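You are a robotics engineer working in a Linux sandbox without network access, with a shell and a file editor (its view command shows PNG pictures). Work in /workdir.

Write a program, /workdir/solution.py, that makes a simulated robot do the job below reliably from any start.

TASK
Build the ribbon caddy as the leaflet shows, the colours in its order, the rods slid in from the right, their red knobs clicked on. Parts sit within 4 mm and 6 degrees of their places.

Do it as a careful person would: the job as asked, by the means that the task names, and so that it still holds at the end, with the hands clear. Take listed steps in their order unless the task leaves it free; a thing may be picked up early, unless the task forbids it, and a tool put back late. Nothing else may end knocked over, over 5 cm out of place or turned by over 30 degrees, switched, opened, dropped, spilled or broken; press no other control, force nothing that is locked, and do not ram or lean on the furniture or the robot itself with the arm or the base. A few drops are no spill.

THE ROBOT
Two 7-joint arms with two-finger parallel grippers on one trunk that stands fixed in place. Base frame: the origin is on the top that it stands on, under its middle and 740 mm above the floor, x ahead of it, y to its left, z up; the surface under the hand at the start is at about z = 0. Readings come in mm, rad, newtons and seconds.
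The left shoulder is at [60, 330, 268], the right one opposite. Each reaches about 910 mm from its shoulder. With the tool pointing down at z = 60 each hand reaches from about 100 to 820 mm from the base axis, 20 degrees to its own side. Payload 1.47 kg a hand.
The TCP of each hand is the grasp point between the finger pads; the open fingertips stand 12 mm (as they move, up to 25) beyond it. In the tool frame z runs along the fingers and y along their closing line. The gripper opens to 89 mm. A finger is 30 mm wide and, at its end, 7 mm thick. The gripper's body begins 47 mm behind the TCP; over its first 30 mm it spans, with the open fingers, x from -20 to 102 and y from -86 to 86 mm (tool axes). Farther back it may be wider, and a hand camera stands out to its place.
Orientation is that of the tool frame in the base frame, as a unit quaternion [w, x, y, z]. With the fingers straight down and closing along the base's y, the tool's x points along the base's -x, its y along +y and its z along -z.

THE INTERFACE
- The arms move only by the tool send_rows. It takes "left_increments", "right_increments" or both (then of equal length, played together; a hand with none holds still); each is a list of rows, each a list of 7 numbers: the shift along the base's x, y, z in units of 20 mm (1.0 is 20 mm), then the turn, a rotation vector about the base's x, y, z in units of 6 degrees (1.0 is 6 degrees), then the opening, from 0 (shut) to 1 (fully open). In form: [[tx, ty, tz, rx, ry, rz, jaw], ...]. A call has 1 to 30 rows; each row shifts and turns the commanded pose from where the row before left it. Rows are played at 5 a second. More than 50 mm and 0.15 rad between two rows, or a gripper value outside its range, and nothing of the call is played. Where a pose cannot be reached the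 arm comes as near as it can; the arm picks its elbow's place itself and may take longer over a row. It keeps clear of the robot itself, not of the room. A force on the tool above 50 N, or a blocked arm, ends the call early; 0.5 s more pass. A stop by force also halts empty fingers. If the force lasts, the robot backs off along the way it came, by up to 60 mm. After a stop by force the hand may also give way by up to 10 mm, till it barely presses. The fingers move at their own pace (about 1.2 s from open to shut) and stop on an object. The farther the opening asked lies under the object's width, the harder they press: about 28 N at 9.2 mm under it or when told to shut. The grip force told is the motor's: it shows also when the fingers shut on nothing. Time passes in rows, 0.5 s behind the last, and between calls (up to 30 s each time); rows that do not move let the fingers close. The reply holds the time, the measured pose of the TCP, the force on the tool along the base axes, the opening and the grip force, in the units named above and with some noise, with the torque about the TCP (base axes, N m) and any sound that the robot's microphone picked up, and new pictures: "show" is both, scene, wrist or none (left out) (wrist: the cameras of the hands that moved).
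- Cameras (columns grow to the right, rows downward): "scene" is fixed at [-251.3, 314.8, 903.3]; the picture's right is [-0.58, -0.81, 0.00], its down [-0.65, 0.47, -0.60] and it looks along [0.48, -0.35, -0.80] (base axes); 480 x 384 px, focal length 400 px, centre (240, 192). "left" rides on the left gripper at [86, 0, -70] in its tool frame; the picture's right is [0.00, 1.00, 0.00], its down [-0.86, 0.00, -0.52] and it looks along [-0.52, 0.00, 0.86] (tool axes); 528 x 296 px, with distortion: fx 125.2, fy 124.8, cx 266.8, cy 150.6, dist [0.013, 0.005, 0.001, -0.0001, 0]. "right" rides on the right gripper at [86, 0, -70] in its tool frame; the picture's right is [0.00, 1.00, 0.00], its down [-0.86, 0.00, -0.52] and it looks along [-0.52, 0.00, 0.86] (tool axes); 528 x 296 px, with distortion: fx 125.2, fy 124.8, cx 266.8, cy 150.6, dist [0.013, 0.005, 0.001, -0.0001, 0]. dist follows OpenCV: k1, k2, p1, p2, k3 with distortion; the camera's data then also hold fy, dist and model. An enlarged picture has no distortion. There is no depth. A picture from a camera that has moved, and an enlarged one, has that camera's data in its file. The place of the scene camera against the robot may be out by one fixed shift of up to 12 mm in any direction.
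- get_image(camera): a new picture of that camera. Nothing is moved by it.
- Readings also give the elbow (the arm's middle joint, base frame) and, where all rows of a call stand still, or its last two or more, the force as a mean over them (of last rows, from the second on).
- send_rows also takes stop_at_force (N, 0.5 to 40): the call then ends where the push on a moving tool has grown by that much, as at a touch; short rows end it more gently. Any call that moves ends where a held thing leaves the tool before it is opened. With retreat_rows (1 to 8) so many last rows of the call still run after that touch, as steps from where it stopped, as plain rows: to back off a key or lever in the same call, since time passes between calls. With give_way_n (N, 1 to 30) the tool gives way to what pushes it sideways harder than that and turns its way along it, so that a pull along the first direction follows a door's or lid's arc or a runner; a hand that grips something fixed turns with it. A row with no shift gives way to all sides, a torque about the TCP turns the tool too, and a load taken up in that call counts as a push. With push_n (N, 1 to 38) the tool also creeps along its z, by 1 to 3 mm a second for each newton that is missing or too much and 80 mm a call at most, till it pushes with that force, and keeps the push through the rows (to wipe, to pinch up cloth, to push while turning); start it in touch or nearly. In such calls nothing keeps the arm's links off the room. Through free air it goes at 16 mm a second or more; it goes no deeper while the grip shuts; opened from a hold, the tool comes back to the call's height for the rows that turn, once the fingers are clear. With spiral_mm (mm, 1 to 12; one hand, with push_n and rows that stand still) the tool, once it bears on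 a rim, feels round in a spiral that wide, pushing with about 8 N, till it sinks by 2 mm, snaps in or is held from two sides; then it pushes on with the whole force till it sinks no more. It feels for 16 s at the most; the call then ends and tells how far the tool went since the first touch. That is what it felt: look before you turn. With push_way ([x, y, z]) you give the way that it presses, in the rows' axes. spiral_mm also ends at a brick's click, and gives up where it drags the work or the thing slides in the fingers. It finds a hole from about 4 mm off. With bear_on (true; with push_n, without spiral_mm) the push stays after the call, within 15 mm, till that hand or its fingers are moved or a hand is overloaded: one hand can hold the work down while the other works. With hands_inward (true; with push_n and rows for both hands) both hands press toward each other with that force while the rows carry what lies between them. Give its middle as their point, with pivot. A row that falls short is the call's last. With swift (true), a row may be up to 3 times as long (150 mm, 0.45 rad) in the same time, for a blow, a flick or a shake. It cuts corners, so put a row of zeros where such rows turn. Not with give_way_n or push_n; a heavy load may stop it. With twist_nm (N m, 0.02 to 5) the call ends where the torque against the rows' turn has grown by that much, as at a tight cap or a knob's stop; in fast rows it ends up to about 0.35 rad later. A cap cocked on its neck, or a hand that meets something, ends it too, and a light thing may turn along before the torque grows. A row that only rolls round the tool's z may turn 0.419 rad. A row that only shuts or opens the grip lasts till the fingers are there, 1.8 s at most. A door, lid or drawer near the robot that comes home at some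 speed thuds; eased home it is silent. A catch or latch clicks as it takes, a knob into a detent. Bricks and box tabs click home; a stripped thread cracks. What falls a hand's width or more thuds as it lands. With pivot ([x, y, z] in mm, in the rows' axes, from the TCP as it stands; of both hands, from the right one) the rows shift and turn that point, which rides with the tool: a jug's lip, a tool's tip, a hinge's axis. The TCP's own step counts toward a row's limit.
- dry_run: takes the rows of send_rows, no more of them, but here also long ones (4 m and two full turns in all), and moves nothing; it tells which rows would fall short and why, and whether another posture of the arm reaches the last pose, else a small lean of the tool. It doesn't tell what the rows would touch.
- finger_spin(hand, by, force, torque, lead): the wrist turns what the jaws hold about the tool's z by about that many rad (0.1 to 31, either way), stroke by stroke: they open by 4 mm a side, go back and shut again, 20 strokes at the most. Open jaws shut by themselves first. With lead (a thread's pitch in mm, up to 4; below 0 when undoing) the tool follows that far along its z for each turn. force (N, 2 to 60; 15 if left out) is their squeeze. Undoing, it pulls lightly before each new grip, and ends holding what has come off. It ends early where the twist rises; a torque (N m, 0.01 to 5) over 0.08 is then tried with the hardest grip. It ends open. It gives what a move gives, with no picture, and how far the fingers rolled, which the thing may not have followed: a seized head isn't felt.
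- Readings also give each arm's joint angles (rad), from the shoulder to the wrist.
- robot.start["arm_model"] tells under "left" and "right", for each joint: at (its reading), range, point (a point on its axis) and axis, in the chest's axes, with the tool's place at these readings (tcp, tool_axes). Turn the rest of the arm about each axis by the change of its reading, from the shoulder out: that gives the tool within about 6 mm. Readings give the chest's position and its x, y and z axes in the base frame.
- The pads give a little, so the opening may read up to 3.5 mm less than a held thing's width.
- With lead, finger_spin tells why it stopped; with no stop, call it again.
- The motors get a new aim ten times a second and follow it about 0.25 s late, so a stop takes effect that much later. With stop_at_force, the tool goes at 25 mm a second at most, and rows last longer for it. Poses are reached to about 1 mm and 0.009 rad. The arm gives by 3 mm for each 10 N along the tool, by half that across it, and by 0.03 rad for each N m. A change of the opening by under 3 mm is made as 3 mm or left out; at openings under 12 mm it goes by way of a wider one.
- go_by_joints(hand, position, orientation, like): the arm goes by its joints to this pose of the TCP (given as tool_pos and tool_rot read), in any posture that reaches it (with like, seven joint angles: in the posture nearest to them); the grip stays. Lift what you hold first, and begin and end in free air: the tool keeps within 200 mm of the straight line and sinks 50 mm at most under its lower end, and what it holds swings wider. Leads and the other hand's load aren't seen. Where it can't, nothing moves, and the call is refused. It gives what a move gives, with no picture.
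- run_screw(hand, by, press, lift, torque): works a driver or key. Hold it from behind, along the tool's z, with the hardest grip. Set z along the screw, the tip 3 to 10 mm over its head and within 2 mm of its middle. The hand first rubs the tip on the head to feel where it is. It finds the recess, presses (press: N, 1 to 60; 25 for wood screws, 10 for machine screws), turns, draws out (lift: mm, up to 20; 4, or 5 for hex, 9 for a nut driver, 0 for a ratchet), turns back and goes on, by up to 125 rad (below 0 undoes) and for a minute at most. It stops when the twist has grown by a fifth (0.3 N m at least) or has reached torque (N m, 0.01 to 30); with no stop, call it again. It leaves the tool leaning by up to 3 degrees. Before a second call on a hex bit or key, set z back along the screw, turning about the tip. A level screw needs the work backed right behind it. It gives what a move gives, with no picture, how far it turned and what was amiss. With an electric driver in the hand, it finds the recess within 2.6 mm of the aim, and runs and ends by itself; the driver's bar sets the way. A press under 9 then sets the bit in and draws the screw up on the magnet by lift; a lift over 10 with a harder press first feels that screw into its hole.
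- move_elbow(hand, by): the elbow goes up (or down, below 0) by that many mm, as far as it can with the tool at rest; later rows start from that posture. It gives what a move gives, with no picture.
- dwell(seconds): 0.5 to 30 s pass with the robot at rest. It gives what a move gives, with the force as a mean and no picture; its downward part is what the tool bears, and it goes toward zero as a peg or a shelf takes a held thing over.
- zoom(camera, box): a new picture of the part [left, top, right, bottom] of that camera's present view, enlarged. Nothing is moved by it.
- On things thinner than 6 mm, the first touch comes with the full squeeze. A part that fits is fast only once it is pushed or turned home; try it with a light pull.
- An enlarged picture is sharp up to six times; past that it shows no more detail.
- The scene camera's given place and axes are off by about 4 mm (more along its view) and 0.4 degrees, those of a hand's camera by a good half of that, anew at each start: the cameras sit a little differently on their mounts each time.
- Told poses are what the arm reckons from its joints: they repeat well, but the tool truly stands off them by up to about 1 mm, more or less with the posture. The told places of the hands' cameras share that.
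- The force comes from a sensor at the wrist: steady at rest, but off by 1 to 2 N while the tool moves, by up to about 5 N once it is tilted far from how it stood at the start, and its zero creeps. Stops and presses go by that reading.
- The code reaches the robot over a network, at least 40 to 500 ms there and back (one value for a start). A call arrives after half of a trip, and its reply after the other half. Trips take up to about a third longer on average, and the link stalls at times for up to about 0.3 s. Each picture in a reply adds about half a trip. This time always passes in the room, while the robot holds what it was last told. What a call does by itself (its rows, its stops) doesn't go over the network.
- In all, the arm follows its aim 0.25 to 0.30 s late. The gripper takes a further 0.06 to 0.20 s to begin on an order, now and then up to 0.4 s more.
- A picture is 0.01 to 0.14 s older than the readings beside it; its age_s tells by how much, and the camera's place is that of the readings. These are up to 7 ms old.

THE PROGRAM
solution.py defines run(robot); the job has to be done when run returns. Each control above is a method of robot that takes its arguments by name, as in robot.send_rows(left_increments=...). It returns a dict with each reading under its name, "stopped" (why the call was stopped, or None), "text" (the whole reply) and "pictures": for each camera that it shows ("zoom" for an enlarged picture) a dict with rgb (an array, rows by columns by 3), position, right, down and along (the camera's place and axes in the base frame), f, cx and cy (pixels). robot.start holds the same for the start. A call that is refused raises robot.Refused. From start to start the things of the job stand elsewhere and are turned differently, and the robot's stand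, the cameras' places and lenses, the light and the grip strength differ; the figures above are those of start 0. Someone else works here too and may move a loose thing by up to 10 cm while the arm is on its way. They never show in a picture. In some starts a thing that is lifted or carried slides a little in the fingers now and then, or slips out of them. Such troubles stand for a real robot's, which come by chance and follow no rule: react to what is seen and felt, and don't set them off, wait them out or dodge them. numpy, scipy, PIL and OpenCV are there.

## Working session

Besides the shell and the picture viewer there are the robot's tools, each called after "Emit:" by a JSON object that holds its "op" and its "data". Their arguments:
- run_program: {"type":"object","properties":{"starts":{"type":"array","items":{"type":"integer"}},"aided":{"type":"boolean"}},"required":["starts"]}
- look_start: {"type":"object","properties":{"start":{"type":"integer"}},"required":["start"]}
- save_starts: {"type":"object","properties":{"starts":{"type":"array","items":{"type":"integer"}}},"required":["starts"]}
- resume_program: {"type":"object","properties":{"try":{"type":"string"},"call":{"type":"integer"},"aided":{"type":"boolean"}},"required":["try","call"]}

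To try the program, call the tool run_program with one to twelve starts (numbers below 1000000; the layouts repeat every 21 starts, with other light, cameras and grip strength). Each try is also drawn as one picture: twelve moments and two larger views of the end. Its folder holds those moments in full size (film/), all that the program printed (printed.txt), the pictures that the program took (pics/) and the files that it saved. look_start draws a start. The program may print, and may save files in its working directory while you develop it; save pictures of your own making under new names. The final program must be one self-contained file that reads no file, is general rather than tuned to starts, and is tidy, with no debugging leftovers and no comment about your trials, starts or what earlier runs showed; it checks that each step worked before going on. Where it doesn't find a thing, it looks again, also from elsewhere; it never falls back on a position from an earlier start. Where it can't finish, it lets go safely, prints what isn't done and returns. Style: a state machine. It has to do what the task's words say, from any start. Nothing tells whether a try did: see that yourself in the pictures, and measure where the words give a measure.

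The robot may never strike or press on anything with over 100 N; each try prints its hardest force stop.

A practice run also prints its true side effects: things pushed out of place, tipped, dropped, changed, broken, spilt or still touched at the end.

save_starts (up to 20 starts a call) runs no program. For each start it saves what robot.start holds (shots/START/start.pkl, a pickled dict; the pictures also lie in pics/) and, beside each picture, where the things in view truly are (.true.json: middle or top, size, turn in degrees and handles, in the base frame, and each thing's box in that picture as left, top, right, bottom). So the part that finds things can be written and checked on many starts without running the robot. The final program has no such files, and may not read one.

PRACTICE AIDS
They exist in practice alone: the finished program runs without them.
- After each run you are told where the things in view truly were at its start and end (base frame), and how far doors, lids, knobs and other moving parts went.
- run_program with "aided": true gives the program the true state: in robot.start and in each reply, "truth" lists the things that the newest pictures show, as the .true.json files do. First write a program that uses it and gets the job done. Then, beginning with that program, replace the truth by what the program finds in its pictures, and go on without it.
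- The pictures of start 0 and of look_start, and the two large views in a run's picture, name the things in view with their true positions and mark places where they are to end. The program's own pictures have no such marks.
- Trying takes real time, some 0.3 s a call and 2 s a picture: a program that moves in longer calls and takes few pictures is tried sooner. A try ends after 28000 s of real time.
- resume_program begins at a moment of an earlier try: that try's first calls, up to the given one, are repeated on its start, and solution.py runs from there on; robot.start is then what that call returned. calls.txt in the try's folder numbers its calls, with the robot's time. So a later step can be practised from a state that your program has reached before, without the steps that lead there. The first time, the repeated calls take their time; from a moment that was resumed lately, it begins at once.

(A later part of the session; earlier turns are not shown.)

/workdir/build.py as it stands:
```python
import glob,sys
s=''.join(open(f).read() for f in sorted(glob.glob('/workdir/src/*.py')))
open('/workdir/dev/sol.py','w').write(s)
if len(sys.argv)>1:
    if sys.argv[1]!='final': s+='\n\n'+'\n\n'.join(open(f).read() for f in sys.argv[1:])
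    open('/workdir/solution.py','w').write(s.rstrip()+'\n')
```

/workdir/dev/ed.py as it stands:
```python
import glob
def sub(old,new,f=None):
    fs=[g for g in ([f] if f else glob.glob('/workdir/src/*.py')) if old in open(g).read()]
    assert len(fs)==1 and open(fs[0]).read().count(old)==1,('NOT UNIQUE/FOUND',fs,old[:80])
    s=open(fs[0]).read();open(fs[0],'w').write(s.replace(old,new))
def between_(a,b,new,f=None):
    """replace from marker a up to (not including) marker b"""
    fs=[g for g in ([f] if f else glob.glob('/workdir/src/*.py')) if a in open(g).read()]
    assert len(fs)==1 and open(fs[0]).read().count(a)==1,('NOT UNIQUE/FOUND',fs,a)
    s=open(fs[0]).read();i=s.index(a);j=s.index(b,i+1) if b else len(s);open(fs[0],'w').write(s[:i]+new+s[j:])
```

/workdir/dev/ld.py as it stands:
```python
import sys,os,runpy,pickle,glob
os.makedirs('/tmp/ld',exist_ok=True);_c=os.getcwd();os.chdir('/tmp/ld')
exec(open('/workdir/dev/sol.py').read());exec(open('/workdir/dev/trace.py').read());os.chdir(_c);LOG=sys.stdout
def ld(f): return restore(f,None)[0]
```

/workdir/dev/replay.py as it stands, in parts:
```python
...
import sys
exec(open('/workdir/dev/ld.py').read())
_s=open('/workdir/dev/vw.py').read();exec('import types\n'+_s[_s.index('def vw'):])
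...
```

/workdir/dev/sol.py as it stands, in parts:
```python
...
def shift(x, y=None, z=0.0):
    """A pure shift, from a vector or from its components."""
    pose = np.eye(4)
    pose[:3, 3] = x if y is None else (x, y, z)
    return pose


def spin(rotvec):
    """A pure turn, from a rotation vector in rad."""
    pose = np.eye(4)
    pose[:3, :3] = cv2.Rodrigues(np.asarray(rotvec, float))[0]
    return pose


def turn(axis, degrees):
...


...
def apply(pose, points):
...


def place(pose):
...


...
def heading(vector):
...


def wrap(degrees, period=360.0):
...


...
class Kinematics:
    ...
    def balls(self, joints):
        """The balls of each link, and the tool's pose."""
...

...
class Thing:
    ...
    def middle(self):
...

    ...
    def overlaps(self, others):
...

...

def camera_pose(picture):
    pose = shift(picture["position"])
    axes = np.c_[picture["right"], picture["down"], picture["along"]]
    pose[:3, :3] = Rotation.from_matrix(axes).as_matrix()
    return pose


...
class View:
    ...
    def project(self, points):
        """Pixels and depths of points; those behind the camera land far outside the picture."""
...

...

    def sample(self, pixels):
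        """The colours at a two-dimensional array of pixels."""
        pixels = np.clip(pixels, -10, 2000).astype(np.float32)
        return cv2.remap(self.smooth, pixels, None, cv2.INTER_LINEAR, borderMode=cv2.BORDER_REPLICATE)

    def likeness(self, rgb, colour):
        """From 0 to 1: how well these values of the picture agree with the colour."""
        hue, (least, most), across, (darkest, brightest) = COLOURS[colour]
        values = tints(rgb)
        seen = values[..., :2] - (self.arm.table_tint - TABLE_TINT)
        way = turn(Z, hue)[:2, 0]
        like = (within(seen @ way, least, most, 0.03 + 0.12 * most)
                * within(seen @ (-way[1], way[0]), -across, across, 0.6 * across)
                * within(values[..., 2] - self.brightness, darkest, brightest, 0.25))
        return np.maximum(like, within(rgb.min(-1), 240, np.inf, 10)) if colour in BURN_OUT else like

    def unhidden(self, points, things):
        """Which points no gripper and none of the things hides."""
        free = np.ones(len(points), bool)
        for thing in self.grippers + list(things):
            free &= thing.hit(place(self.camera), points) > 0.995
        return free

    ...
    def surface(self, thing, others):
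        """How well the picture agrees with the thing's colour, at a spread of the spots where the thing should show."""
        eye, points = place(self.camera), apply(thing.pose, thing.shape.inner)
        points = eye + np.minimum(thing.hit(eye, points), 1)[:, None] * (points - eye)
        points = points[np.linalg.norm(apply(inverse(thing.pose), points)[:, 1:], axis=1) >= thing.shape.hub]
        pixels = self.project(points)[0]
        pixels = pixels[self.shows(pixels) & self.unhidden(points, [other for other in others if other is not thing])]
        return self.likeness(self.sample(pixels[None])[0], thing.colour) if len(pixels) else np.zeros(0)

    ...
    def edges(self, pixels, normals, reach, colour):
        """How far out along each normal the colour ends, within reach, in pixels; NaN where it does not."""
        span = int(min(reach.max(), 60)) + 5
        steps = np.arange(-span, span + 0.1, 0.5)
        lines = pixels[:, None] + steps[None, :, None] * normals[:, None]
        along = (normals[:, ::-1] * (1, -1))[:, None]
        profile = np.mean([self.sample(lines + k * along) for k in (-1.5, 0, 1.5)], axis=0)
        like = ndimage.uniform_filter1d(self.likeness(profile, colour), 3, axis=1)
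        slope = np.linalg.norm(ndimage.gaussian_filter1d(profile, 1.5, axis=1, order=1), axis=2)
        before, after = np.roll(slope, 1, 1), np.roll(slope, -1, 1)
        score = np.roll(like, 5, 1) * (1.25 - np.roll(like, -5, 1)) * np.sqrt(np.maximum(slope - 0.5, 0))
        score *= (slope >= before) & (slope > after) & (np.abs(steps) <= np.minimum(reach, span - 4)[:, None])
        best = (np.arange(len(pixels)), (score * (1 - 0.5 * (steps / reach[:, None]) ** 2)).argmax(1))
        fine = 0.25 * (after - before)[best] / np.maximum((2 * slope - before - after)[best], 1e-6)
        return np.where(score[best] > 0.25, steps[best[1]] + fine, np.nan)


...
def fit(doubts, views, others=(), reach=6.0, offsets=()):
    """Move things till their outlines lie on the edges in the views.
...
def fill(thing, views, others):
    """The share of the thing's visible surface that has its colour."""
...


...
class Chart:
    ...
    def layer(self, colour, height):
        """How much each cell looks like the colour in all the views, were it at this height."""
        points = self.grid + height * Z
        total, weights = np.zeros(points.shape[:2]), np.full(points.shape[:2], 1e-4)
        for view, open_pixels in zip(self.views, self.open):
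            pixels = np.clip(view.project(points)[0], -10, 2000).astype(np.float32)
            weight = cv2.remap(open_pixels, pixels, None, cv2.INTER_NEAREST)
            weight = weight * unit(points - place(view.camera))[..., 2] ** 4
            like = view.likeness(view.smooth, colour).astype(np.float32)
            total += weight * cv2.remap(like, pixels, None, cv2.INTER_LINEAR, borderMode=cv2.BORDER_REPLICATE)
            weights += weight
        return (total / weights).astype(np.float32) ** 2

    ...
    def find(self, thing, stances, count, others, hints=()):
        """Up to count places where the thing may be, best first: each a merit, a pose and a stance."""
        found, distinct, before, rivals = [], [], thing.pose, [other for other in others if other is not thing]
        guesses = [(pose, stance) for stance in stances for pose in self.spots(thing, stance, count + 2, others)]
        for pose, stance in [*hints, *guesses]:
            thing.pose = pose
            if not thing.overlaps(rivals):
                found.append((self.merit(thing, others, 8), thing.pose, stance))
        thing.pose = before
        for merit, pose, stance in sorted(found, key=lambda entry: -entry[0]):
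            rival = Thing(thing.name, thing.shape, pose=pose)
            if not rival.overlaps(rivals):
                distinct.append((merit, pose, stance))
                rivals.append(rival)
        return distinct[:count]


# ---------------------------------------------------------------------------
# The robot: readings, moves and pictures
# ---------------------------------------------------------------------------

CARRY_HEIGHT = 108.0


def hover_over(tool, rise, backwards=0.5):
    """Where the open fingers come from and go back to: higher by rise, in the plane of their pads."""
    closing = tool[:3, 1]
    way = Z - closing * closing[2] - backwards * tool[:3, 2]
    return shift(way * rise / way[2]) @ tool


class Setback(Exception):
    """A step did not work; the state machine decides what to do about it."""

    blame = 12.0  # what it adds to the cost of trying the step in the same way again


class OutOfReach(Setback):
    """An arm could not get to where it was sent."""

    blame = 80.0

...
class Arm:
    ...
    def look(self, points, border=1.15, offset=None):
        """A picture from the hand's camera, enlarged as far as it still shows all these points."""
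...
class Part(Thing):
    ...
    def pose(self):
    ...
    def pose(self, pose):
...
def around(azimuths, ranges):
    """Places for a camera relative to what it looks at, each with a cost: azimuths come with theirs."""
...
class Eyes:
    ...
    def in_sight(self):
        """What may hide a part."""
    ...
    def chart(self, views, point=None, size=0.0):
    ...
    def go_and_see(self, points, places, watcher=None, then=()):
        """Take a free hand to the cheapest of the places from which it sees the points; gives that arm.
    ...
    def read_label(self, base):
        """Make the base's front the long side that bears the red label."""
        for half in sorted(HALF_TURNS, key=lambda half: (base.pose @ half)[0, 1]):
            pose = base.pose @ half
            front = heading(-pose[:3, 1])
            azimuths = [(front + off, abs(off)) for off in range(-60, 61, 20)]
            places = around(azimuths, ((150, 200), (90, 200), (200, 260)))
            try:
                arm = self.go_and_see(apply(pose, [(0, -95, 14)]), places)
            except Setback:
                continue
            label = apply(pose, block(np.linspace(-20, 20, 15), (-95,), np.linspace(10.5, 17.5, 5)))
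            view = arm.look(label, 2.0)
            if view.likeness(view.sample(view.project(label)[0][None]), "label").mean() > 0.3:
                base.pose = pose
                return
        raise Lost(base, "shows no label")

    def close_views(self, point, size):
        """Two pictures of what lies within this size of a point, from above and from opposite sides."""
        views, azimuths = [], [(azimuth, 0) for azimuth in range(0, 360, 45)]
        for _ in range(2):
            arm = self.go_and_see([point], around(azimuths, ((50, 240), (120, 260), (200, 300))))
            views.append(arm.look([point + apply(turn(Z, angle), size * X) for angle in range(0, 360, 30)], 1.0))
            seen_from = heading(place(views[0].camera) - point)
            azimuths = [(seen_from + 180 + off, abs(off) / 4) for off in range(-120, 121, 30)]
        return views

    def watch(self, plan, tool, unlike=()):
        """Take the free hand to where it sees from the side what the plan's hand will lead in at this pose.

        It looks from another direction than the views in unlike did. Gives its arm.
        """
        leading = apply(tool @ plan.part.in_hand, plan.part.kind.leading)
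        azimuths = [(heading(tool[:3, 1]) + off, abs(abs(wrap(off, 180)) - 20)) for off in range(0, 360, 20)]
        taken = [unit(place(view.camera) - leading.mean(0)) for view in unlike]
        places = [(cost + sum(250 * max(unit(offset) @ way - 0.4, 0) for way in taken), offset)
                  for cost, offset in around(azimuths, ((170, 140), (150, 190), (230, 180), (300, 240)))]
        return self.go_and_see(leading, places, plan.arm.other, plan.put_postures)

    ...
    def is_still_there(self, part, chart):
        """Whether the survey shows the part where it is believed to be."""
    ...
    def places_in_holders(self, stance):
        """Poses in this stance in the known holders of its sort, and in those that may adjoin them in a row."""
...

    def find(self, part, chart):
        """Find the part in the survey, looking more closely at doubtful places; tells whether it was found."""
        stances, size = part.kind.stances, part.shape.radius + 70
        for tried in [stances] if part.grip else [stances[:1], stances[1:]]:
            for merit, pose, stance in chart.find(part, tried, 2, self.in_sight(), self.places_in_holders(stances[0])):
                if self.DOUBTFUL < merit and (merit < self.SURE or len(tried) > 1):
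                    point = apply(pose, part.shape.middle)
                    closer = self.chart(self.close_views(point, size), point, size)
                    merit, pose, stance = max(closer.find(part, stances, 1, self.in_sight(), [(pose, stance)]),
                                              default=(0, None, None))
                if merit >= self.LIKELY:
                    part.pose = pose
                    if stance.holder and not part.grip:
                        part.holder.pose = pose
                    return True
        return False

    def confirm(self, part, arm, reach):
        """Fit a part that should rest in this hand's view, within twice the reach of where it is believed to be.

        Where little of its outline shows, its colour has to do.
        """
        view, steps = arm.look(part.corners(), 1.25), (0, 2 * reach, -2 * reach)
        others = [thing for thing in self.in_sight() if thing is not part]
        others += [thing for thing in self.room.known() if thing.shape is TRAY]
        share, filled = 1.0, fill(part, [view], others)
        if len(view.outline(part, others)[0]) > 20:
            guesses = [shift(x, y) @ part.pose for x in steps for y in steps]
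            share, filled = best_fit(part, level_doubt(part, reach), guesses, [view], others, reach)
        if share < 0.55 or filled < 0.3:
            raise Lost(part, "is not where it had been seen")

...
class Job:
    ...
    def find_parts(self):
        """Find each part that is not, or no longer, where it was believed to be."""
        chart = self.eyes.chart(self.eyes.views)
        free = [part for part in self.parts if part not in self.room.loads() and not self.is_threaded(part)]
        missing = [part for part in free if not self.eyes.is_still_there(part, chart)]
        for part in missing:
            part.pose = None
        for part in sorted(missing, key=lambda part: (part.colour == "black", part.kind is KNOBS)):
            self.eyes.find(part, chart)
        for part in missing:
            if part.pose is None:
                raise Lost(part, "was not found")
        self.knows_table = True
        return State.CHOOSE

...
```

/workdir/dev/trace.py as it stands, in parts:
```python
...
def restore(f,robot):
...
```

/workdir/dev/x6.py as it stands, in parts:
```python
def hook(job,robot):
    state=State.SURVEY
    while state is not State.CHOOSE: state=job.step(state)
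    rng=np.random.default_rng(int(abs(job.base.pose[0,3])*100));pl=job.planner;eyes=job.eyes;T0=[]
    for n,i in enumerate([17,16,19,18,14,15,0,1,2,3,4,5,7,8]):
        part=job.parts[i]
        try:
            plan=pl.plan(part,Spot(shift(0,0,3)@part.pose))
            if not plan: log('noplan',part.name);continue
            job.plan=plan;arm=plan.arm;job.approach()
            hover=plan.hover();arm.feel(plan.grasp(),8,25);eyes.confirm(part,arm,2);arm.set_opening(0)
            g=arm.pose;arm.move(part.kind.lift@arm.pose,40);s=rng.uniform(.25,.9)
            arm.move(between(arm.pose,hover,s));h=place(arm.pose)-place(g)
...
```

```bash
cd /workdir && grep -h 'DROP\|confirm\|!!\|find black' runs/035_*/log.txt | cut -c1-150 | head -40; sed -i 's/\[17,16,19,18,14,15,0,1,2,3,4,5,7,8\]/[14,15,12,13,0,1,2,3,4,5,6,7,8,9,10,11]/' dev/x6.py; python3 build.py dev/trace.py dev/x6.py
```

```text
   find black reel 14 0.80 [180. 191.  31.] s0 | 0.23 [ 329. -253.   31.] s0
   confirm slotted bar 1.00 fill 0.93 [-0.23 -0.28 -0.   -0.    0.    0.02] d 1
   confirm slotted bar 1.00 fill 0.90 [-0.31  0.16 -0.01 -0.    0.    0.02] d 2
   confirm slotted bar 1.00 fill 0.82 [-0.01 -0.26 -0.01  0.    0.   -0.05] d 3
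DROP 0 slotted bar from [-0.3 -0.2 69.9] -> (array([ 1.05, -0.59, 12.  ]), -85.0, 0)
   confirm slotted bar 1.00 fill 0.88 [-0.34 -0.44 -0.    0.    0.   -0.03] d 4
   confirm slotted bar 1.00 fill 0.81 [-0.25 -0.17 -0.01  0.    0.    0.03] d 5
   confirm slotted bar 1.00 fill 0.78 [ 0.02 -0.   -0.02  0.   -0.   -0.03] d 6
DROP 1 slotted bar from [-0.9 -0.1 54.4] -> (array([-1.01, -0.66, 12.  ]), -95.0, 0)
   find black reel 14 1.12 [134.  51.  31.] s0 | 0.25 [ 308. -418.   31.] s0
!! there is no free way for the left arm
   confirm slotted bar 1.00 fill 0.96 [-0.62  1.69 -0.01 -0.   -0.    0.04] d 1
   confirm slotted bar 1.00 fill 0.93 [-0.25  0.23 -0.02 -0.    0.    0.02] d 2
   confirm slotted bar 1.00 fill 0.91 [-0.01  0.19 -0.01 -0.    0.   -0.04] d 3
DROP 1 slotted bar from [ 0.2  0.  89.4] -> (array([-0.06,  0.15, 12.  ]), -79.0, 0)
   find black reel 14 1.03 [194. 250.  32.] s0 | 0.31 [397. 348.  31.] s0
   confirm slotted bar 1.00 fill 0.98 [-1.15 -0.46  0.01 -0.    0.    0.29] d 1
   confirm slotted bar 1.00 fill 0.95 [-0.6  -0.05  0.03 -0.    0.    0.04] d 2
   confirm slotted bar 1.00 fill 0.76 [ 0.04  0.53  0.02 -0.    0.   -0.04] d 3
DROP 0 slotted bar from [-0.5  0.  53.3] -> (array([-0.14,  0.2 , 12.  ]), -86.0, 0)
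   confirm slotted bar 1.00 fill 0.98 [-1.82 -0.32  0.01  0.    0.    0.08] d 4
   confirm slotted bar 1.00 fill 0.97 [-0.42  0.16  0.03  0.    0.   -0.03] d 5
   confirm slotted bar 1.00 fill 0.88 [ 0.04  0.34  0.01 -0.   -0.    0.  ] d 6
DROP 1 slotted bar from [-0.2  0.1 40.3] -> (array([-0.03, -0.74, 12.  ]), -91.0, 0)
   find black reel 14 1.02 [216. 275.  31.] s0 | 0.22 [ 271. -175.   31.] s0
   confirm slotted bar 1.00 fill 0.95 [-0.29  0.05 -0.21  0.    0.    0.15] d 1
   confirm slotted bar 1.00 fill 0.89 [ 0.08 -0.25  0.12  0.   -0.   -0.02] d 2
   confirm slotted bar 0.97 fill 0.82 [-0.   -0.02 -0.    0.   -0.    0.03] d 3
DROP 1 slotted bar from [-0.4 -9.2 95.8] -> (array([ 0.78, -9.21, 12.  ]), -91.0, 0)
```

Emit:
{"op": "run_program", "data": {"starts": [5,12], "aided": true}}

```text
start 5: the program ran to its end; ended at 908 s after 510 calls; force stops 0; side effects: none; picture: runs/036_start5/film.png
truly, at the start (base frame, mm): caddy base middle [251.0, 76.0, 20.0], turned 109.0 degrees; end panel middle [215.0, -158.0, 40.0], turned 10.0 degrees; slotted bar middle [441.0, 339.0, 12.0], turned -91.0 degrees; end panel middle [223.0, -206.0, 40.0], turned 10.0 degrees; slotted bar middle [470.0, 360.0, 12.0], turned -90.0 degrees; satin ribbon reel middle [341.0, 405.0, 31.0], turned -175.0 degrees; satin ribbon reel middle [207.0, 362.0, 31.0], turned -174.0 degrees; satin ribbon reel middle [349.0, 318.0, 31.0], turned -175.0 degrees; satin ribbon reel middle [198.0, 450.0, 31.0], turned -174.0 degrees; satin ribbon reel middle [334.0, 493.0, 31.0], turned -175.0 degrees; satin ribbon reel middle [211.0, 319.0, 31.0], turned -174.0 degrees; satin ribbon reel middle [345.0, 362.0, 31.0], turned -175.0 degrees; satin ribbon reel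 middle [202.0, 406.0, 31.0], turned -174.0 degrees; satin ribbon reel middle [337.0, 449.0, 31.0], turned -175.0 degrees; satin ribbon reel middle [216.0, 275.0, 31.0], turned -174.0 degrees; reel rod middle [463.0, -188.0, 17.0], turned -167.0 degrees
truly, at the end (base frame, mm): caddy base middle [251.0, 76.0, 20.0], turned 109.0 degrees; end panel middle [215.0, -159.0, 40.0], turned 10.0 degrees; slotted bar middle [441.0, 339.0, 12.0], turned -91.0 degrees; end panel middle [222.0, -206.0, 40.0], turned 9.0 degrees; slotted bar middle [470.0, 360.0, 12.0], turned -90.0 degrees; satin ribbon reel middle [342.0, 405.0, 31.0], turned -175.0 degrees; satin ribbon reel middle [197.0, 374.0, 33.0], turned -32.0 degrees; satin ribbon reel middle [349.0, 318.0, 31.0], turned -175.0 degrees; satin ribbon reel middle [191.0, 451.0, 31.0], turned 5.0 degrees; satin ribbon reel middle [335.0, 493.0, 31.0], turned 5.0 degrees; satin ribbon reel middle [203.0, 308.0, 31.0], turned 40.0 degrees; satin ribbon reel middle [346.0, 361.0, 31.0], turned 5.0 degrees; satin ribbon reel middle [194.0, 410.0, 33.0], turned -89.0 degrees; satin ribbon reel middle [338.0, 450.0, 31.0], turned 5.0 degrees; satin ribbon reel middle [214.0, 229.0, 23.0], turned 87.0 degrees; reel rod middle [466.0, -199.0, 17.0], turned -167.0 degrees

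start 12: the program ran to its end; ended at 926 s after 486 calls; force stops 0; side effects: none; picture: runs/036_start12/film.png
truly, at the start (base frame, mm): caddy base middle [234.0, -26.0, 20.0], turned 130.0 degrees; end panel middle [283.0, -237.0, 40.0], turned 7.0 degrees; slotted bar middle [425.0, 255.0, 12.0], turned -85.0 degrees; end panel middle [288.0, -285.0, 40.0], turned 7.0 degrees; slotted bar middle [483.0, 256.0, 12.0], turned -95.0 degrees; satin ribbon reel middle [333.0, 313.0, 31.0], turned -172.0 degrees; satin ribbon reel middle [209.0, 272.0, 31.0], turned 160.0 degrees; satin ribbon reel middle [346.0, 226.0, 31.0], turned -172.0 degrees; satin ribbon reel middle [239.0, 355.0, 31.0], turned 160.0 degrees; satin ribbon reel middle [321.0, 400.0, 31.0], turned -172.0 degrees; satin ribbon reel middle [195.0, 231.0, 31.0], turned 160.0 degrees; satin ribbon reel middle [340.0, 269.0, 31.0], turned -172.0 degrees; satin ribbon reel middle [224.0, 314.0, 31.0], turned 160.0 degrees; satin ribbon reel middle [327.0, 356.0, 31.0], turned -172.0 degrees; satin ribbon reel middle [180.0, 190.0, 31.0], turned 160.0 degrees; reel rod middle [426.0, -270.0, 17.0], turned 180.0 degrees
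truly, at the end (base frame, mm): caddy base middle [234.0, -26.0, 20.0], turned 130.0 degrees; end panel middle [283.0, -236.0, 40.0], turned 6.0 degrees; slotted bar middle [425.0, 255.0, 12.0], turned -85.0 degrees; end panel middle [288.0, -284.0, 40.0], turned 6.0 degrees; slotted bar middle [483.0, 256.0, 12.0], turned -95.0 degrees; satin ribbon reel middle [336.0, 314.0, 31.0], turned 8.0 degrees; satin ribbon reel middle [286.0, 233.0, 27.0], turned 155.0 degrees; satin ribbon reel middle [349.0, 226.0, 31.0], turned -172.0 degrees; satin ribbon reel middle [234.0, 347.0, 35.0], turned 80.0 degrees; satin ribbon reel middle [323.0, 400.0, 31.0], turned 9.0 degrees; satin ribbon reel middle [195.0, 239.0, 35.0], turned -115.0 degrees; satin ribbon reel middle [342.0, 269.0, 31.0], turned 8.0 degrees; satin ribbon reel middle [221.0, 315.0, 32.0], turned 41.0 degrees; satin ribbon reel middle [329.0, 357.0, 31.0], turned 8.0 degrees; satin ribbon reel middle [178.0, 203.0, 31.0], turned -112.0 degrees; reel rod middle [427.0, -273.0, 17.0], turned 0.0 degrees
```

```bash
cd /workdir && grep -h 'DROP\|!!\|noplan' runs/036_*/log.txt | cut -c1-150; python3 mont.py /tmp/m.png 5 0.6 runs/036_*/drop*.jpg
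```

```text
DROP 0 knob from [-0.2  0.3 45.8] -> None
noplan knob
DROP 2 rod from [-0.1  0.4 48.3] -> None
DROP 3 rod from [-0.2 -0.4 87.6] -> (array([ 0.1 , -1.73, 17.  ]), 0.0, 90)
DROP 4 end panel from [-0.3 -0.4 57. ] -> (array([-0.78,  0.53, 40.  ]), 7.0, 0)
DROP 5 end panel from [-0.3  0.3 67.8] -> (array([-0.2 ,  0.02, 40.  ]), 6.0, 0)
DROP 6 blue reel from [-3.2 -7.  93.7] -> (array([ 4.49,  9.75, 33.  ]), -101.0, 42)
DROP 7 purple reel from [-0.2  0.1 44.9] -> (array([ 1.48, -0.28, 31.  ]), 9.0, 90)
DROP 8 pink reel from [ 1.8  6.  86.4] -> (array([ 0.37, -0.53, 31.  ]), -20.0, 90)
DROP 9 white reel from [-1.   0.4 59.3] -> (array([ 0.61, -1.14, 31.  ]), -3.0, 90)
DROP 10 black reel from [-2.2 -6.4 77.5] -> (array([ 3.64, 10.24, 31.  ]), -112.0, 29)
DROP 11 red reel from [-0.7  0.4 71.1] -> (array([ 1.61,  1.35, 31.  ]), 8.0, 90)
DROP 12 orange reel from [ 12.6 -10.5  66.9] -> (array([ 74.57, -45.3 ,  27.  ]), 155.0, 90)
DROP 13 yellow reel from [-1.1  0.5 57. ] -> (array([ 0.34, -0.23, 31.  ]), -171.0, 90)
DROP 14 green reel from [ 3.   5.2 77.1] -> (array([ -3.91, -10.43,  35.  ]), 80.0, 127)
DROP 15 teal reel from [ 0.1  0.1 74.6] -> (array([ 0.47, -0.29, 31.  ]), 9.0, 90)
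DROP 0 knob from [-0.1  0.  78.1] -> None
DROP 1 knob from [ 0.1  0.1 36.6] -> None
DROP 2 rod from [ 0.5 -0.6 73.7] -> (array([  3.15, -12.15,  17.  ]), -167.0, 90)
DROP 3 rod from [-0.4 -0.6 58.2] -> None
DROP 4 end panel from [-2.9 -0.3 46.7] -> (array([-2.51, -0.33, 40.  ]), 9.0, 0)
DROP 5 end panel from [ 0.5 -0.4 88.6] -> (array([-0.63, -0.31, 40.  ]), 10.0, 0)
DROP 6 blue reel from [10.9  5.8 55.9] -> (array([ -1.55, -10.44,  33.  ]), 41.0, 139)
DROP 7 purple reel from [ 0.1  0.3 59.4] -> (array([ 1.01, -0.39, 31.  ]), 4.0, 90)
DROP 8 pink reel from [-0.4  2.7 46.6] -> (array([ 0.15,  0.  , 31.  ]), -173.0, 90)
DROP 9 white reel from [ 0.3  0.4 60.5] -> (array([ 0.2 ,  0.72, 31.  ]), 5.0, 90)
DROP 10 black reel from [ 0.  -7.9 90.7] -> (array([  1.1 , -42.64,  23.  ]), 87.0, 150)
DROP 11 red reel from [ 0.8  0.6 85.7] -> (array([-0.02, -0.41, 31.  ]), -175.0, 90)
DROP 12 orange reel from [11.5 -2.3 51. ] -> (array([-5.33, 11.8 , 33.  ]), -32.0, 42)
DROP 13 yellow reel from [ 0.4 -0.1 59.3] -> (array([-0.35, -0.72, 31.  ]), 177.0, 90)
DROP 14 green reel from [-1.9  5.4 75.1] -> (array([ 1.08,  0.61, 31.  ]), 5.0, 90)
DROP 15 teal reel from [ 0.   0.  64.9] -> (array([ 0.97,  0.2 , 31.  ]), 5.0, 90)
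```

View /tmp/m.png

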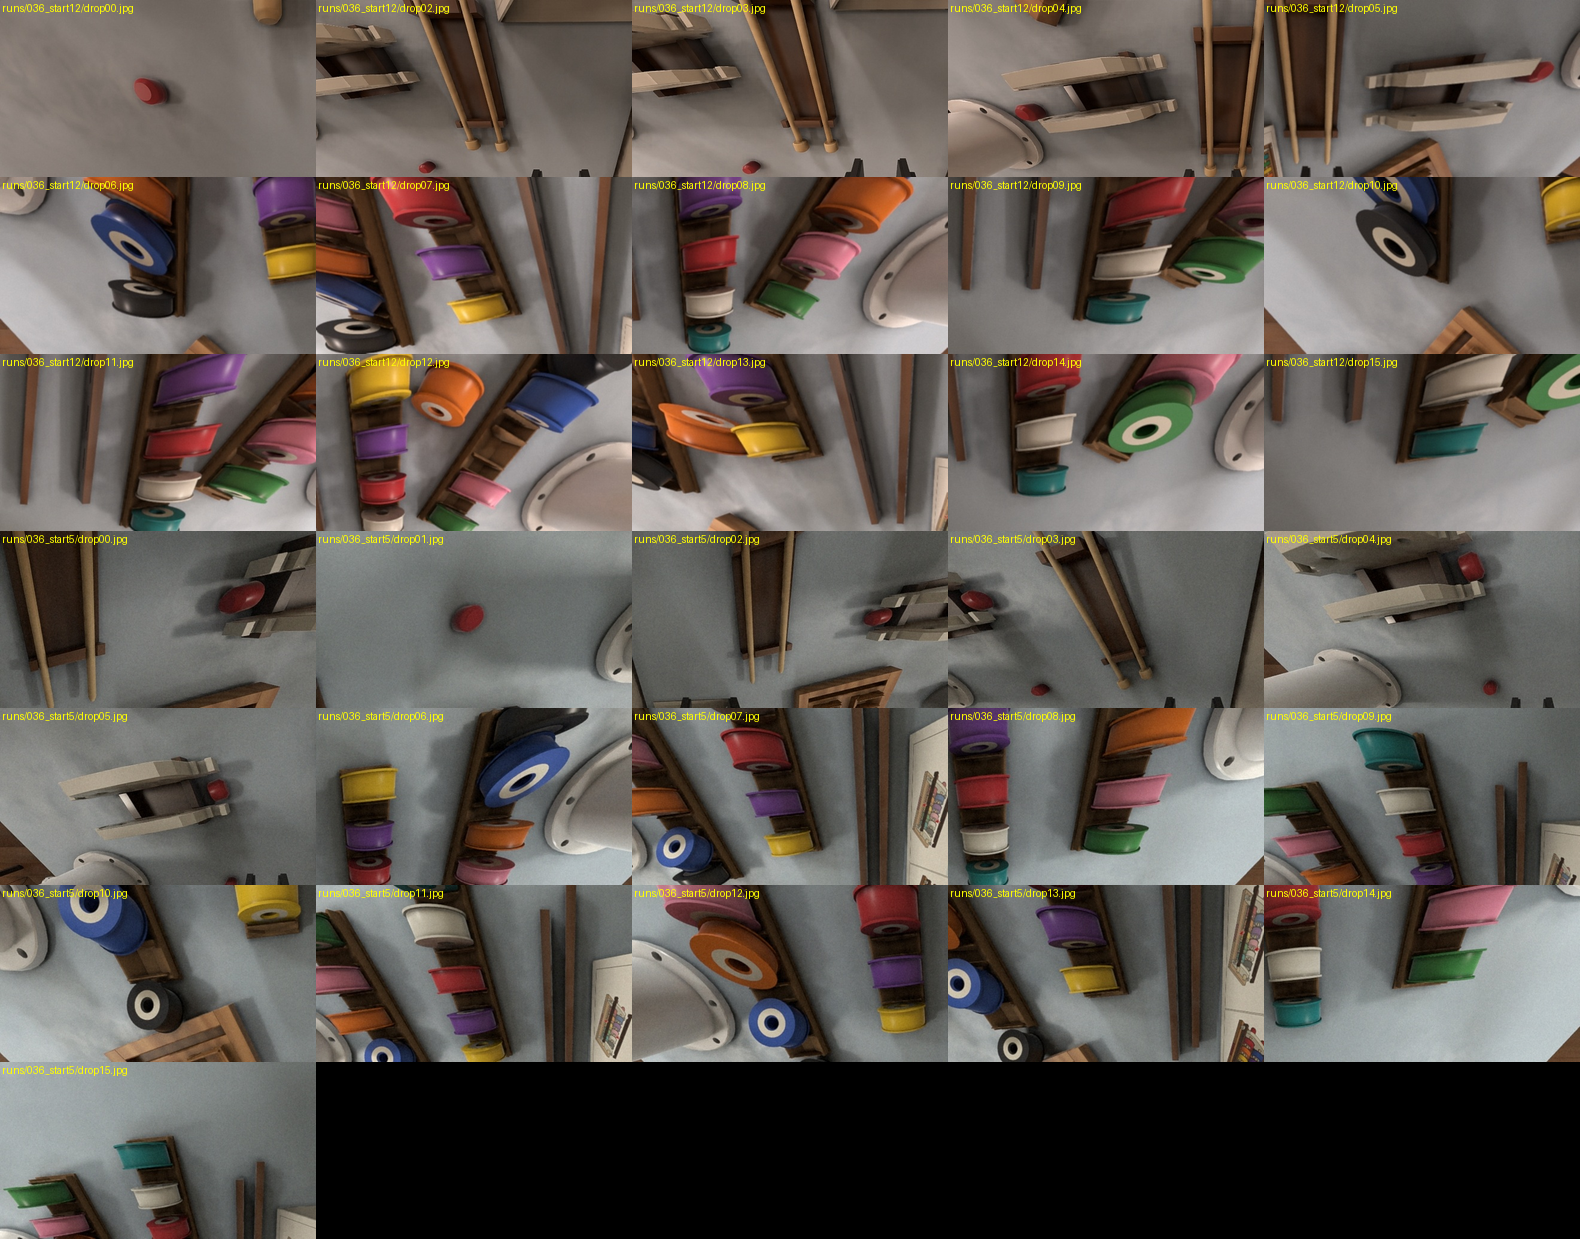

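```bash
cd /workdir && cat > /tmp/d.py <<'E'
exec(open('/workdir/dev/ld.py').read())
import time
def anyhow(ch,thing,others,point):
    chance=np.random.default_rng(0);shape=thing.shape
    skin=shape.balls[:,:3]-shape.middle;skin=skin[::1+len(skin)//60]
    likes=[cv2.GaussianBlur(v.likeness(v.smooth,thing.colour).astype(np.float32),(0,0),1.5) for v in ch.views]
    n=3000
    mids=np.c_[point[:2]+chance.normal(0,20,(n,2)),chance.uniform(5,90,n)];turns=Rotation.random(n,random_state=chance)
    for spread in np.geomspace(12,1.5,8):
        pts=mids[:,None]+np.einsum('nij,kj->nki',turns.as_matrix(),0.9*skin)
        score=sum(cv2.remap(l,np.clip(v.project(pts)[0],-10,2000).astype(np.float32),None,cv2.INTER_LINEAR).mean(1) for v,l in zip(ch.views,likes))/len(likes)
        score-=np.maximum(-pts[...,2].min(1),0)/20
        best=np.argsort(-score)[:n//20]
        keep=[(score[k],mids[k],turns[k]) for k in best[:150:15]]
        k=np.repeat(best,20)
        mids=mids[k]+chance.normal(0,spread,(n,3));turns=Rotation.from_rotvec(chance.normal(0,spread/shape.radius,(n,3)))*turns[k]
    out=[]
    for s,m,r in keep:
        thing.pose=shift(m)@spin(r.as_rotvec())@shift(-shape.middle)
        sh=fit({thing:np.diag([36.]*3+[200.]*3)},ch.views,others,8)[thing];out.append((sh*fill(thing,ch.views,others),s,thing.pose))
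    return sorted(out,key=lambda o:-o[0])
for f in sorted(glob.glob('/workdir/runs/036_*/drop*.pkl')):
    j,i,d=restore(f,None);p=j.parts[i];e=j.eyes;t=d['truth']
    if not t or (t['tilt'] in (90,0) and int(f[-6:-4]) not in (3,4,9,12)): continue
    for nv in (2,4):
        t0=time.time();pt=np.array(t['centre'])+(10,-10,0);ch=e.chart(e.views[:nv],pt,p.shape.radius+70);p.pose=None
        r=ch.find(p,p.kind.stances,1,e.in_sight());t1=time.time()
        o=anyhow(ch,p,e.in_sight(),pt);p.pose=o[0][2]
        print(f[-16:],p.name,t['tilt'],nv,'stance %.2f'%(r[0][0] if r else 0),'| any',[round(float(x[0]),2) for x in o[:10:3]],'err',p.middle()-t['centre'],'tilt %.0f'%np.degrees(np.arccos(p.pose[2,0])),'%.1f %.1fs'%(t1-t0,time.time()-t1))
E
python3 /tmp/d.py
```

```text
   find rod 2 0.89 [ 428. -273.   17.] s0
art12/drop03.pkl rod 90 2 stance 0.89 | any [0.89, 0.88, 0.87, 0.41] err [ 0.52  0.16 -0.16] tilt 90 1.3 0.8s
   find rod 4 0.88 [ 428. -272.   17.] s0
art12/drop03.pkl rod 90 4 stance 0.88 | any [0.88, 0.87, 0.87, 0.77] err [0.67 0.7  0.09] tilt 90 1.8 1.4s
   find end panel 2 1.28 [ 282. -236.   41.] s0
art12/drop04.pkl end panel 0 2 stance 1.28 | any [0.99, 0.99, 0.93, 0.78] err [1.   1.37 1.16] tilt 90 1.9 0.9s
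   find end panel 4 1.23 [ 282. -236.   40.] s0
art12/drop04.pkl end panel 0 4 stance 1.23 | any [0.91, 0.91, 0.91, 0.91] err [0.51 1.83 1.13] tilt 90 2.7 1.8s
   find blue reel 2 0.31 [200. 242.  27.] s1
art12/drop06.pkl blue reel 42 2 stance 0.31 | any [0.4, 0.37, 0.34, 0.22] err [ 4.43  1.27 -5.5 ] tilt 76 2.0 0.8s
   find blue reel 4 0.44 [198. 244.  31.] s0
art12/drop06.pkl blue reel 42 4 stance 0.44 | any [0.86, 0.84, 0.83, 0.48] err [-0.59  0.96 -0.18] tilt 41 3.1 1.4s
   find white reel 2 1.30 [328. 357.  32.] s0
art12/drop09.pkl white reel 90 2 stance 1.30 | any [1.0, 1.0, 0.99, 0.97] err [-0.06  0.74  1.1 ] tilt 90 2.5 0.8s
   find white reel 4 1.03 [328. 357.  32.] s0
art12/drop09.pkl white reel 90 4 stance 1.03 | any [0.86, 0.85, 0.84, 0.81] err [0.22 0.7  1.39] tilt 90 3.0 1.4s
   find black reel 2 0.32 [185. 208.  31.] s0
art12/drop10.pkl black reel 29 2 stance 0.32 | any [0.83, 0.71, 0.38, 0.23] err [-0.58  0.9   0.29] tilt 29 2.0 0.8s
   find black reel 4 0.37 [182. 204.  31.] s0
art12/drop10.pkl black reel 29 4 stance 0.37 | any [0.83, 0.83, 0.81, 0.8] err [-0.57  0.89  0.31] tilt 29 3.1 1.5s
   find orange reel 2 0.83 [286. 234.  28.] s1
art12/drop12.pkl orange reel 90 2 stance 0.83 | any [0.89, 0.87, 0.85, 0.82] err [-0.67  0.85  1.56] tilt 91 2.3 1.1s
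   find orange reel 4 0.81 [286. 234.  28.] s1
art12/drop12.pkl orange reel 90 4 stance 0.81 | any [0.85, 0.82, 0.81, 0.8] err [-0.44  1.05  1.23] tilt 90 4.4 2.4s
   find green reel 2 0.37 [229. 346.  31.] s0
art12/drop14.pkl green reel 127 2 stance 0.37 | any [0.51, 0.42, 0.39, 0.37] err [-1.93  0.05 -1.58] tilt 36 3.6 1.3s
   find green reel 4 0.50 [233. 345.  31.] s0
art12/drop14.pkl green reel 127 4 stance 0.50 | any [0.93, 0.92, 0.92, 0.91] err [-0.79 -0.05 -0.47] tilt 54 5.1 2.3s
   find end panel 2 1.28 [ 221. -206.   40.] s0
tart5/drop04.pkl end panel 0 2 stance 1.28 | any [0.98, 0.98, 0.98, 0.59] err [ 0.41  0.37 -0.04] tilt 90 2.6 1.6s
   find end panel 4 1.27 [ 222. -206.   40.] s0
tart5/drop04.pkl end panel 0 4 stance 1.27 | any [0.96, 0.95, 0.95, 0.5] err [0.6  0.21 0.09] tilt 90 3.7 3.0s
   find blue reel 2 0.31 [215. 309.  31.] s0
tart5/drop06.pkl blue reel 139 2 stance 0.31 | any [0.91, 0.88, 0.68, 0.38] err [ 0.32 -0.67  0.33] tilt 40 3.6 1.2s
   find blue reel 4 0.43 [208. 304.  31.] s0
tart5/drop06.pkl blue reel 139 4 stance 0.43 | any [0.92, 0.91, 0.9, 0.87] err [ 0.06 -0.73  0.16] tilt 41 5.1 2.3s
   find white reel 2 1.30 [338. 451.  31.] s0
tart5/drop09.pkl white reel 90 2 stance 1.30 | any [1.0, 1.0, 1.0, 1.0] err [-0.26  0.61  0.2 ] tilt 90 3.7 1.3s
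   find white reel 4 1.04 [338. 450.  32.] s0
tart5/drop09.pkl white reel 90 4 stance 1.04 | any [0.88, 0.86, 0.84, 0.83] err [0.06 0.25 0.95] tilt 89 5.8 2.6s
   find black reel 2 0.37 [224. 231.  11.] s2
tart5/drop10.pkl black reel 150 2 stance 0.37 | any [0.44, 0.36, 0.31, 0.26] err [-0.89  1.34  0.79] tilt 25 4.5 1.3s
   find black reel 4 0.27 [218. 230.  30.] s0
tart5/drop10.pkl black reel 150 4 stance 0.27 | any [0.65, 0.64, 0.63, 0.63] err [-0.6   0.24  0.78] tilt 30 3.9 2.4s
   find orange reel 2 0.53 [197. 374.  31.] s0
tart5/drop12.pkl orange reel 42 2 stance 0.53 | any [0.91, 0.88, 0.45, 0.28] err [-0.32 -0.09  0.63] tilt 139 3.2 1.4s
   find orange reel 4 0.34 [196. 376.  31.] s0
tart5/drop12.pkl orange reel 42 4 stance 0.34 | any [0.9, 0.9, 0.89, 0.87] err [-0.5  -0.25  0.44] tilt 42 5.2 2.5s
```

```bash
cd /workdir && grep -h '^   find .* 2 [01]\.' runs/029*/log.txt runs/03[0-5]*/log.txt | cut -c1-60; cat > /tmp/e.py <<'E'
exec(open('/workdir/dev/ed.py').read())
between_("    def close_views(self","    def watch(self",'''    def close_views(self, point, size, earlier=()):
        """The earlier views and two more, each from another side, of what lies within this size of a point."""
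        views = list(earlier)
        for _ in range(2):
            taken = [heading(place(view.camera) - point) for view in views]
            azimuths = [(azimuth, -min((abs(wrap(azimuth - side)) / 3 for side in taken), default=0))
                        for azimuth in range(0, 360, 30)]
            arm = self.go_and_see([point], around(azimuths, ((130, 220), (60, 300), (200, 300))))
            views.append(arm.look([point + apply(turn(Z, angle), size * X) for angle in range(0, 360, 30)], 1.0))
        return views

''')
between_("    def find(self, part, chart):","    def confirm(self",'''    def leads(self, part, chart, last_pose):
        """Where the part may be, best first: each a merit, a pose and a stance. Only as laid out is it ever sure."""
        stances = part.kind.stances
        for tried in [stances] if part.grip else [stances[:1], stances]:
            for merit, pose, stance in chart.find(part, tried, 2, self.in_sight(), self.places_in_holders(stances[0])):
                if merit > self.DOUBTFUL:
                    yield merit if len(tried) == 1 else self.DOUBTFUL, pose, stance
        if last_pose is not None:
            yield self.DOUBTFUL, last_pose, stances[-1]

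    def look_closely(self, part, pose, stance):
        """Follow a lead: gives the merit, the pose and the stance, if any, that close views bear out best."""
        point, size, views = np.r_[apply(pose, part.shape.middle)[:2], 30], part.shape.radius + 80, []
        for _ in range(2):
            views = self.close_views(point, size, views)
            chart = self.chart(views, point, size)
            hints = [(pose, stance)] * int(abs(pose[2, 3] - stance.pose[2, 3]) < 3)
            level = max(chart.find(part, part.kind.stances, 1, self.in_sight(), hints), default=(0, None, None))
            if level[0] > 0.75:
                return level
        merit, pose = chart.find_askew(part, point, self.in_sight())
        return (merit - 0.1, pose, None) if merit - 0.1 > level[0] else level

    def find(self, part, chart, last_pose=None):
        """Find the part in the survey, looking more closely at doubtful places; tells whether it was found."""
        for merit, pose, stance in self.leads(part, chart, last_pose):
            if merit < self.SURE:
                merit, pose, stance = self.look_closely(part, pose, stance)
            if merit >= self.LIKELY:
                part.pose = pose
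                if stance and stance.holder and not part.grip:
                    part.holder.pose = pose
                return True
        return False

''')
sub('''        return distinct[:count]
''','''        return distinct[:count]

    def find_askew(self, thing, point, others):
        """The merit and the pose of the thing if it lies anyhow near the point, as on top of something else.

        A swarm of poses is bred towards those that put the thing where all the views show its colour.
        """
        chance, shape, count, before = np.random.default_rng(0), thing.shape, 4000, thing.pose
        skin = 0.9 * (shape.balls[::1 + len(shape.balls) // 60, :3] - shape.middle)
        likes = [cv2.GaussianBlur(view.likeness(view.smooth, thing.colour).astype(np.float32), (0, 0), 1.5)
                 for view in self.views]
        middles, turns = np.tile(point, (count, 1)), Rotation.from_quat(chance.normal(size=(count, 4)))
        for spread in np.geomspace(25, 1.5, 10):
            middles = middles + chance.normal(0, spread, (count, 3))
            turns = Rotation.from_rotvec(chance.normal(0, spread / shape.radius, (count, 3))) * turns
            points = middles[:, None] + skin @ turns.inv().as_matrix()
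            score = np.mean([sample(like, view.project(points)[0]) for view, like in zip(self.views, likes)], (0, 2))
            parents = np.repeat(np.argsort(-score - np.minimum(points[..., 2].min(1), 0) / 20), 20)[:count]
            middles, turns = middles[parents], turns[parents]
        found = []
        for k in range(0, count, count // 10):
            thing.pose = shift(middles[k]) @ spin(turns[k].as_rotvec()) @ shift(-shape.middle)
            share = fit({thing: np.diag(np.square([6, 6, 6, 14, 14, 14]))}, self.views, others, 8)[thing]
            found.append((share * fill(thing, self.views, others) * (not thing.overlaps(others)), thing.pose))
        thing.pose = before
        return max(found, key=lambda entry: entry[0])
''')
between_("    def sample(self, pixels):","    def likeness(","")
sub('''def camera_pose(picture):''','''def sample(picture, pixels):
    """The picture's values at a two-dimensional array of pixels."""
    pixels = np.clip(pixels, -10, 2000).astype(np.float32)
    return cv2.remap(picture, pixels, None, cv2.INTER_LINEAR, borderMode=cv2.BORDER_REPLICATE)


def camera_pose(picture):''')
sub("self.sample(pixels[None])","sample(self.smooth, pixels[None])")
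sub("self.sample(lines + k * along)","sample(self.smooth, lines + k * along)")
sub("view.sample(view.project(label)[0][None])","sample(view.smooth, view.project(label)[0][None])")
sub('''            like = view.likeness(view.smooth, colour).astype(np.float32)
            total += weight * cv2.remap(like, pixels, None, cv2.INTER_LINEAR, borderMode=cv2.BORDER_REPLICATE)
''','''            total += weight * sample(view.colour_map(colour), pixels)
''')
sub('''        likes = [cv2.GaussianBlur(view.likeness(view.smooth, thing.colour).astype(np.float32), (0, 0), 1.5)
                 for view in self.views]
''','''        likes = [cv2.GaussianBlur(view.colour_map(thing.colour), (0, 0), 1.5) for view in self.views]
''')
sub('''    def unhidden(self''','''    def colour_map(self, colour):
        return self.likeness(self.smooth, colour).astype(np.float32)

    def unhidden(self''')
sub('''        missing = [part for part in free if not self.eyes.is_still_there(part, chart)]
''','''        missing = {part: part.pose for part in free if not self.eyes.is_still_there(part, chart)}
''')
sub('''            self.eyes.find(part, chart)
''','''            self.eyes.find(part, chart, missing[part])
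''')
E
python3 /tmp/e.py && python3 build.py; grep -v REFUSED runs/035_start13/log.txt | head -30 | tail -12; ls runs/035_start13
```

```text
   find black reel 2 0.69 [128.   0.  31.] s0
   find slotted bar 2 0.56 [454. -43.  13.] s0
   find base 2 0.04 [ 316. -119.   22.] s0
   find base 2 0.06 [ 316. -120.   22.] s0
   find base 2 0.04 [ 316. -120.   22.] s0
   find base 2 0.04 [ 316. -120.   22.] s0
   find base 2 0.04 [ 318. -118.   22.] s0
   find base 2 0.05 [ 316. -120.   22.] s0
   find base 2 0.06 [ 316. -119.   22.] s0
   find base 2 0.05 [ 316. -120.   22.] s0
   find base 2 0.04 [ 316. -119.   22.] s0
   find base 2 0.05 [ 316. -119.   22.] s0
   find base 2 0.05 [ 316. -120.   22.] s0
   find black reel 2 1.17 [160. 172.  31.] s0
   find white reel 2 0.12 [561. 583.  27.] s1
   find end panel 2 1.26 [ 162. -101.   40.] s0
   find black reel 2 1.14 [159. 172.  31.] s0
   find black reel 2 0.46 [ 331. -329.   31.] s0
   find black reel 2 1.07 [243. 242.  31.] s0
   find teal reel 2 1.00 [319. 508.  11.] s2
   find teal reel 2 1.00 [374. 570.  11.] s2
   find slotted bar 14 0.92 [409. 165.  12.] s0 | 0.92 [486. 137.  12.] s0
   find slotted bar 14 0.92 [486. 137.  12.] s0 | 0.10 [ 442. -333.   12.] s0
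   find knob 14 0.86 [ 328. -490.   11.] s0 | 0.77 [ 197. -583.   11.] s0
   find knob 14 0.77 [ 197. -583.   11.] s0
   find black reel 14 1.12 [134.  51.  31.] s0 | 0.25 [ 308. -418.   31.] s0
!! there is no free way for the left arm
   confirm slotted bar 1.00 fill 0.96 [-0.62  1.69 -0.01 -0.   -0.    0.04] d 1
   confirm slotted bar 1.00 fill 0.93 [-0.25  0.23 -0.02 -0.    0.    0.02] d 2
   feel left 8 N short 0.3 off [-0.18 -0.25 -0.32 -0.01  0.16  0.05] F [ 0.6 -0.1  0.3] w 24.0
   confirm slotted bar 1.00 fill 0.91 [-0.01  0.19 -0.01 -0.    0.   -0.04] d 3
   TEXT 85 send_rows  ['heard: thud']
DROP 1 slotted bar from [ 0.2  0.  89.4] -> (array([-0.06,  0.15, 12.  ]), -79.0, 0)
calls.txt
d001.jpg
d001.pkl
d002.jpg
d002.pkl
d003.jpg
d003.pkl
drop01.jpg
drop01.pkl
film
film.png
log.txt
pics
printed.txt
solution.py
```

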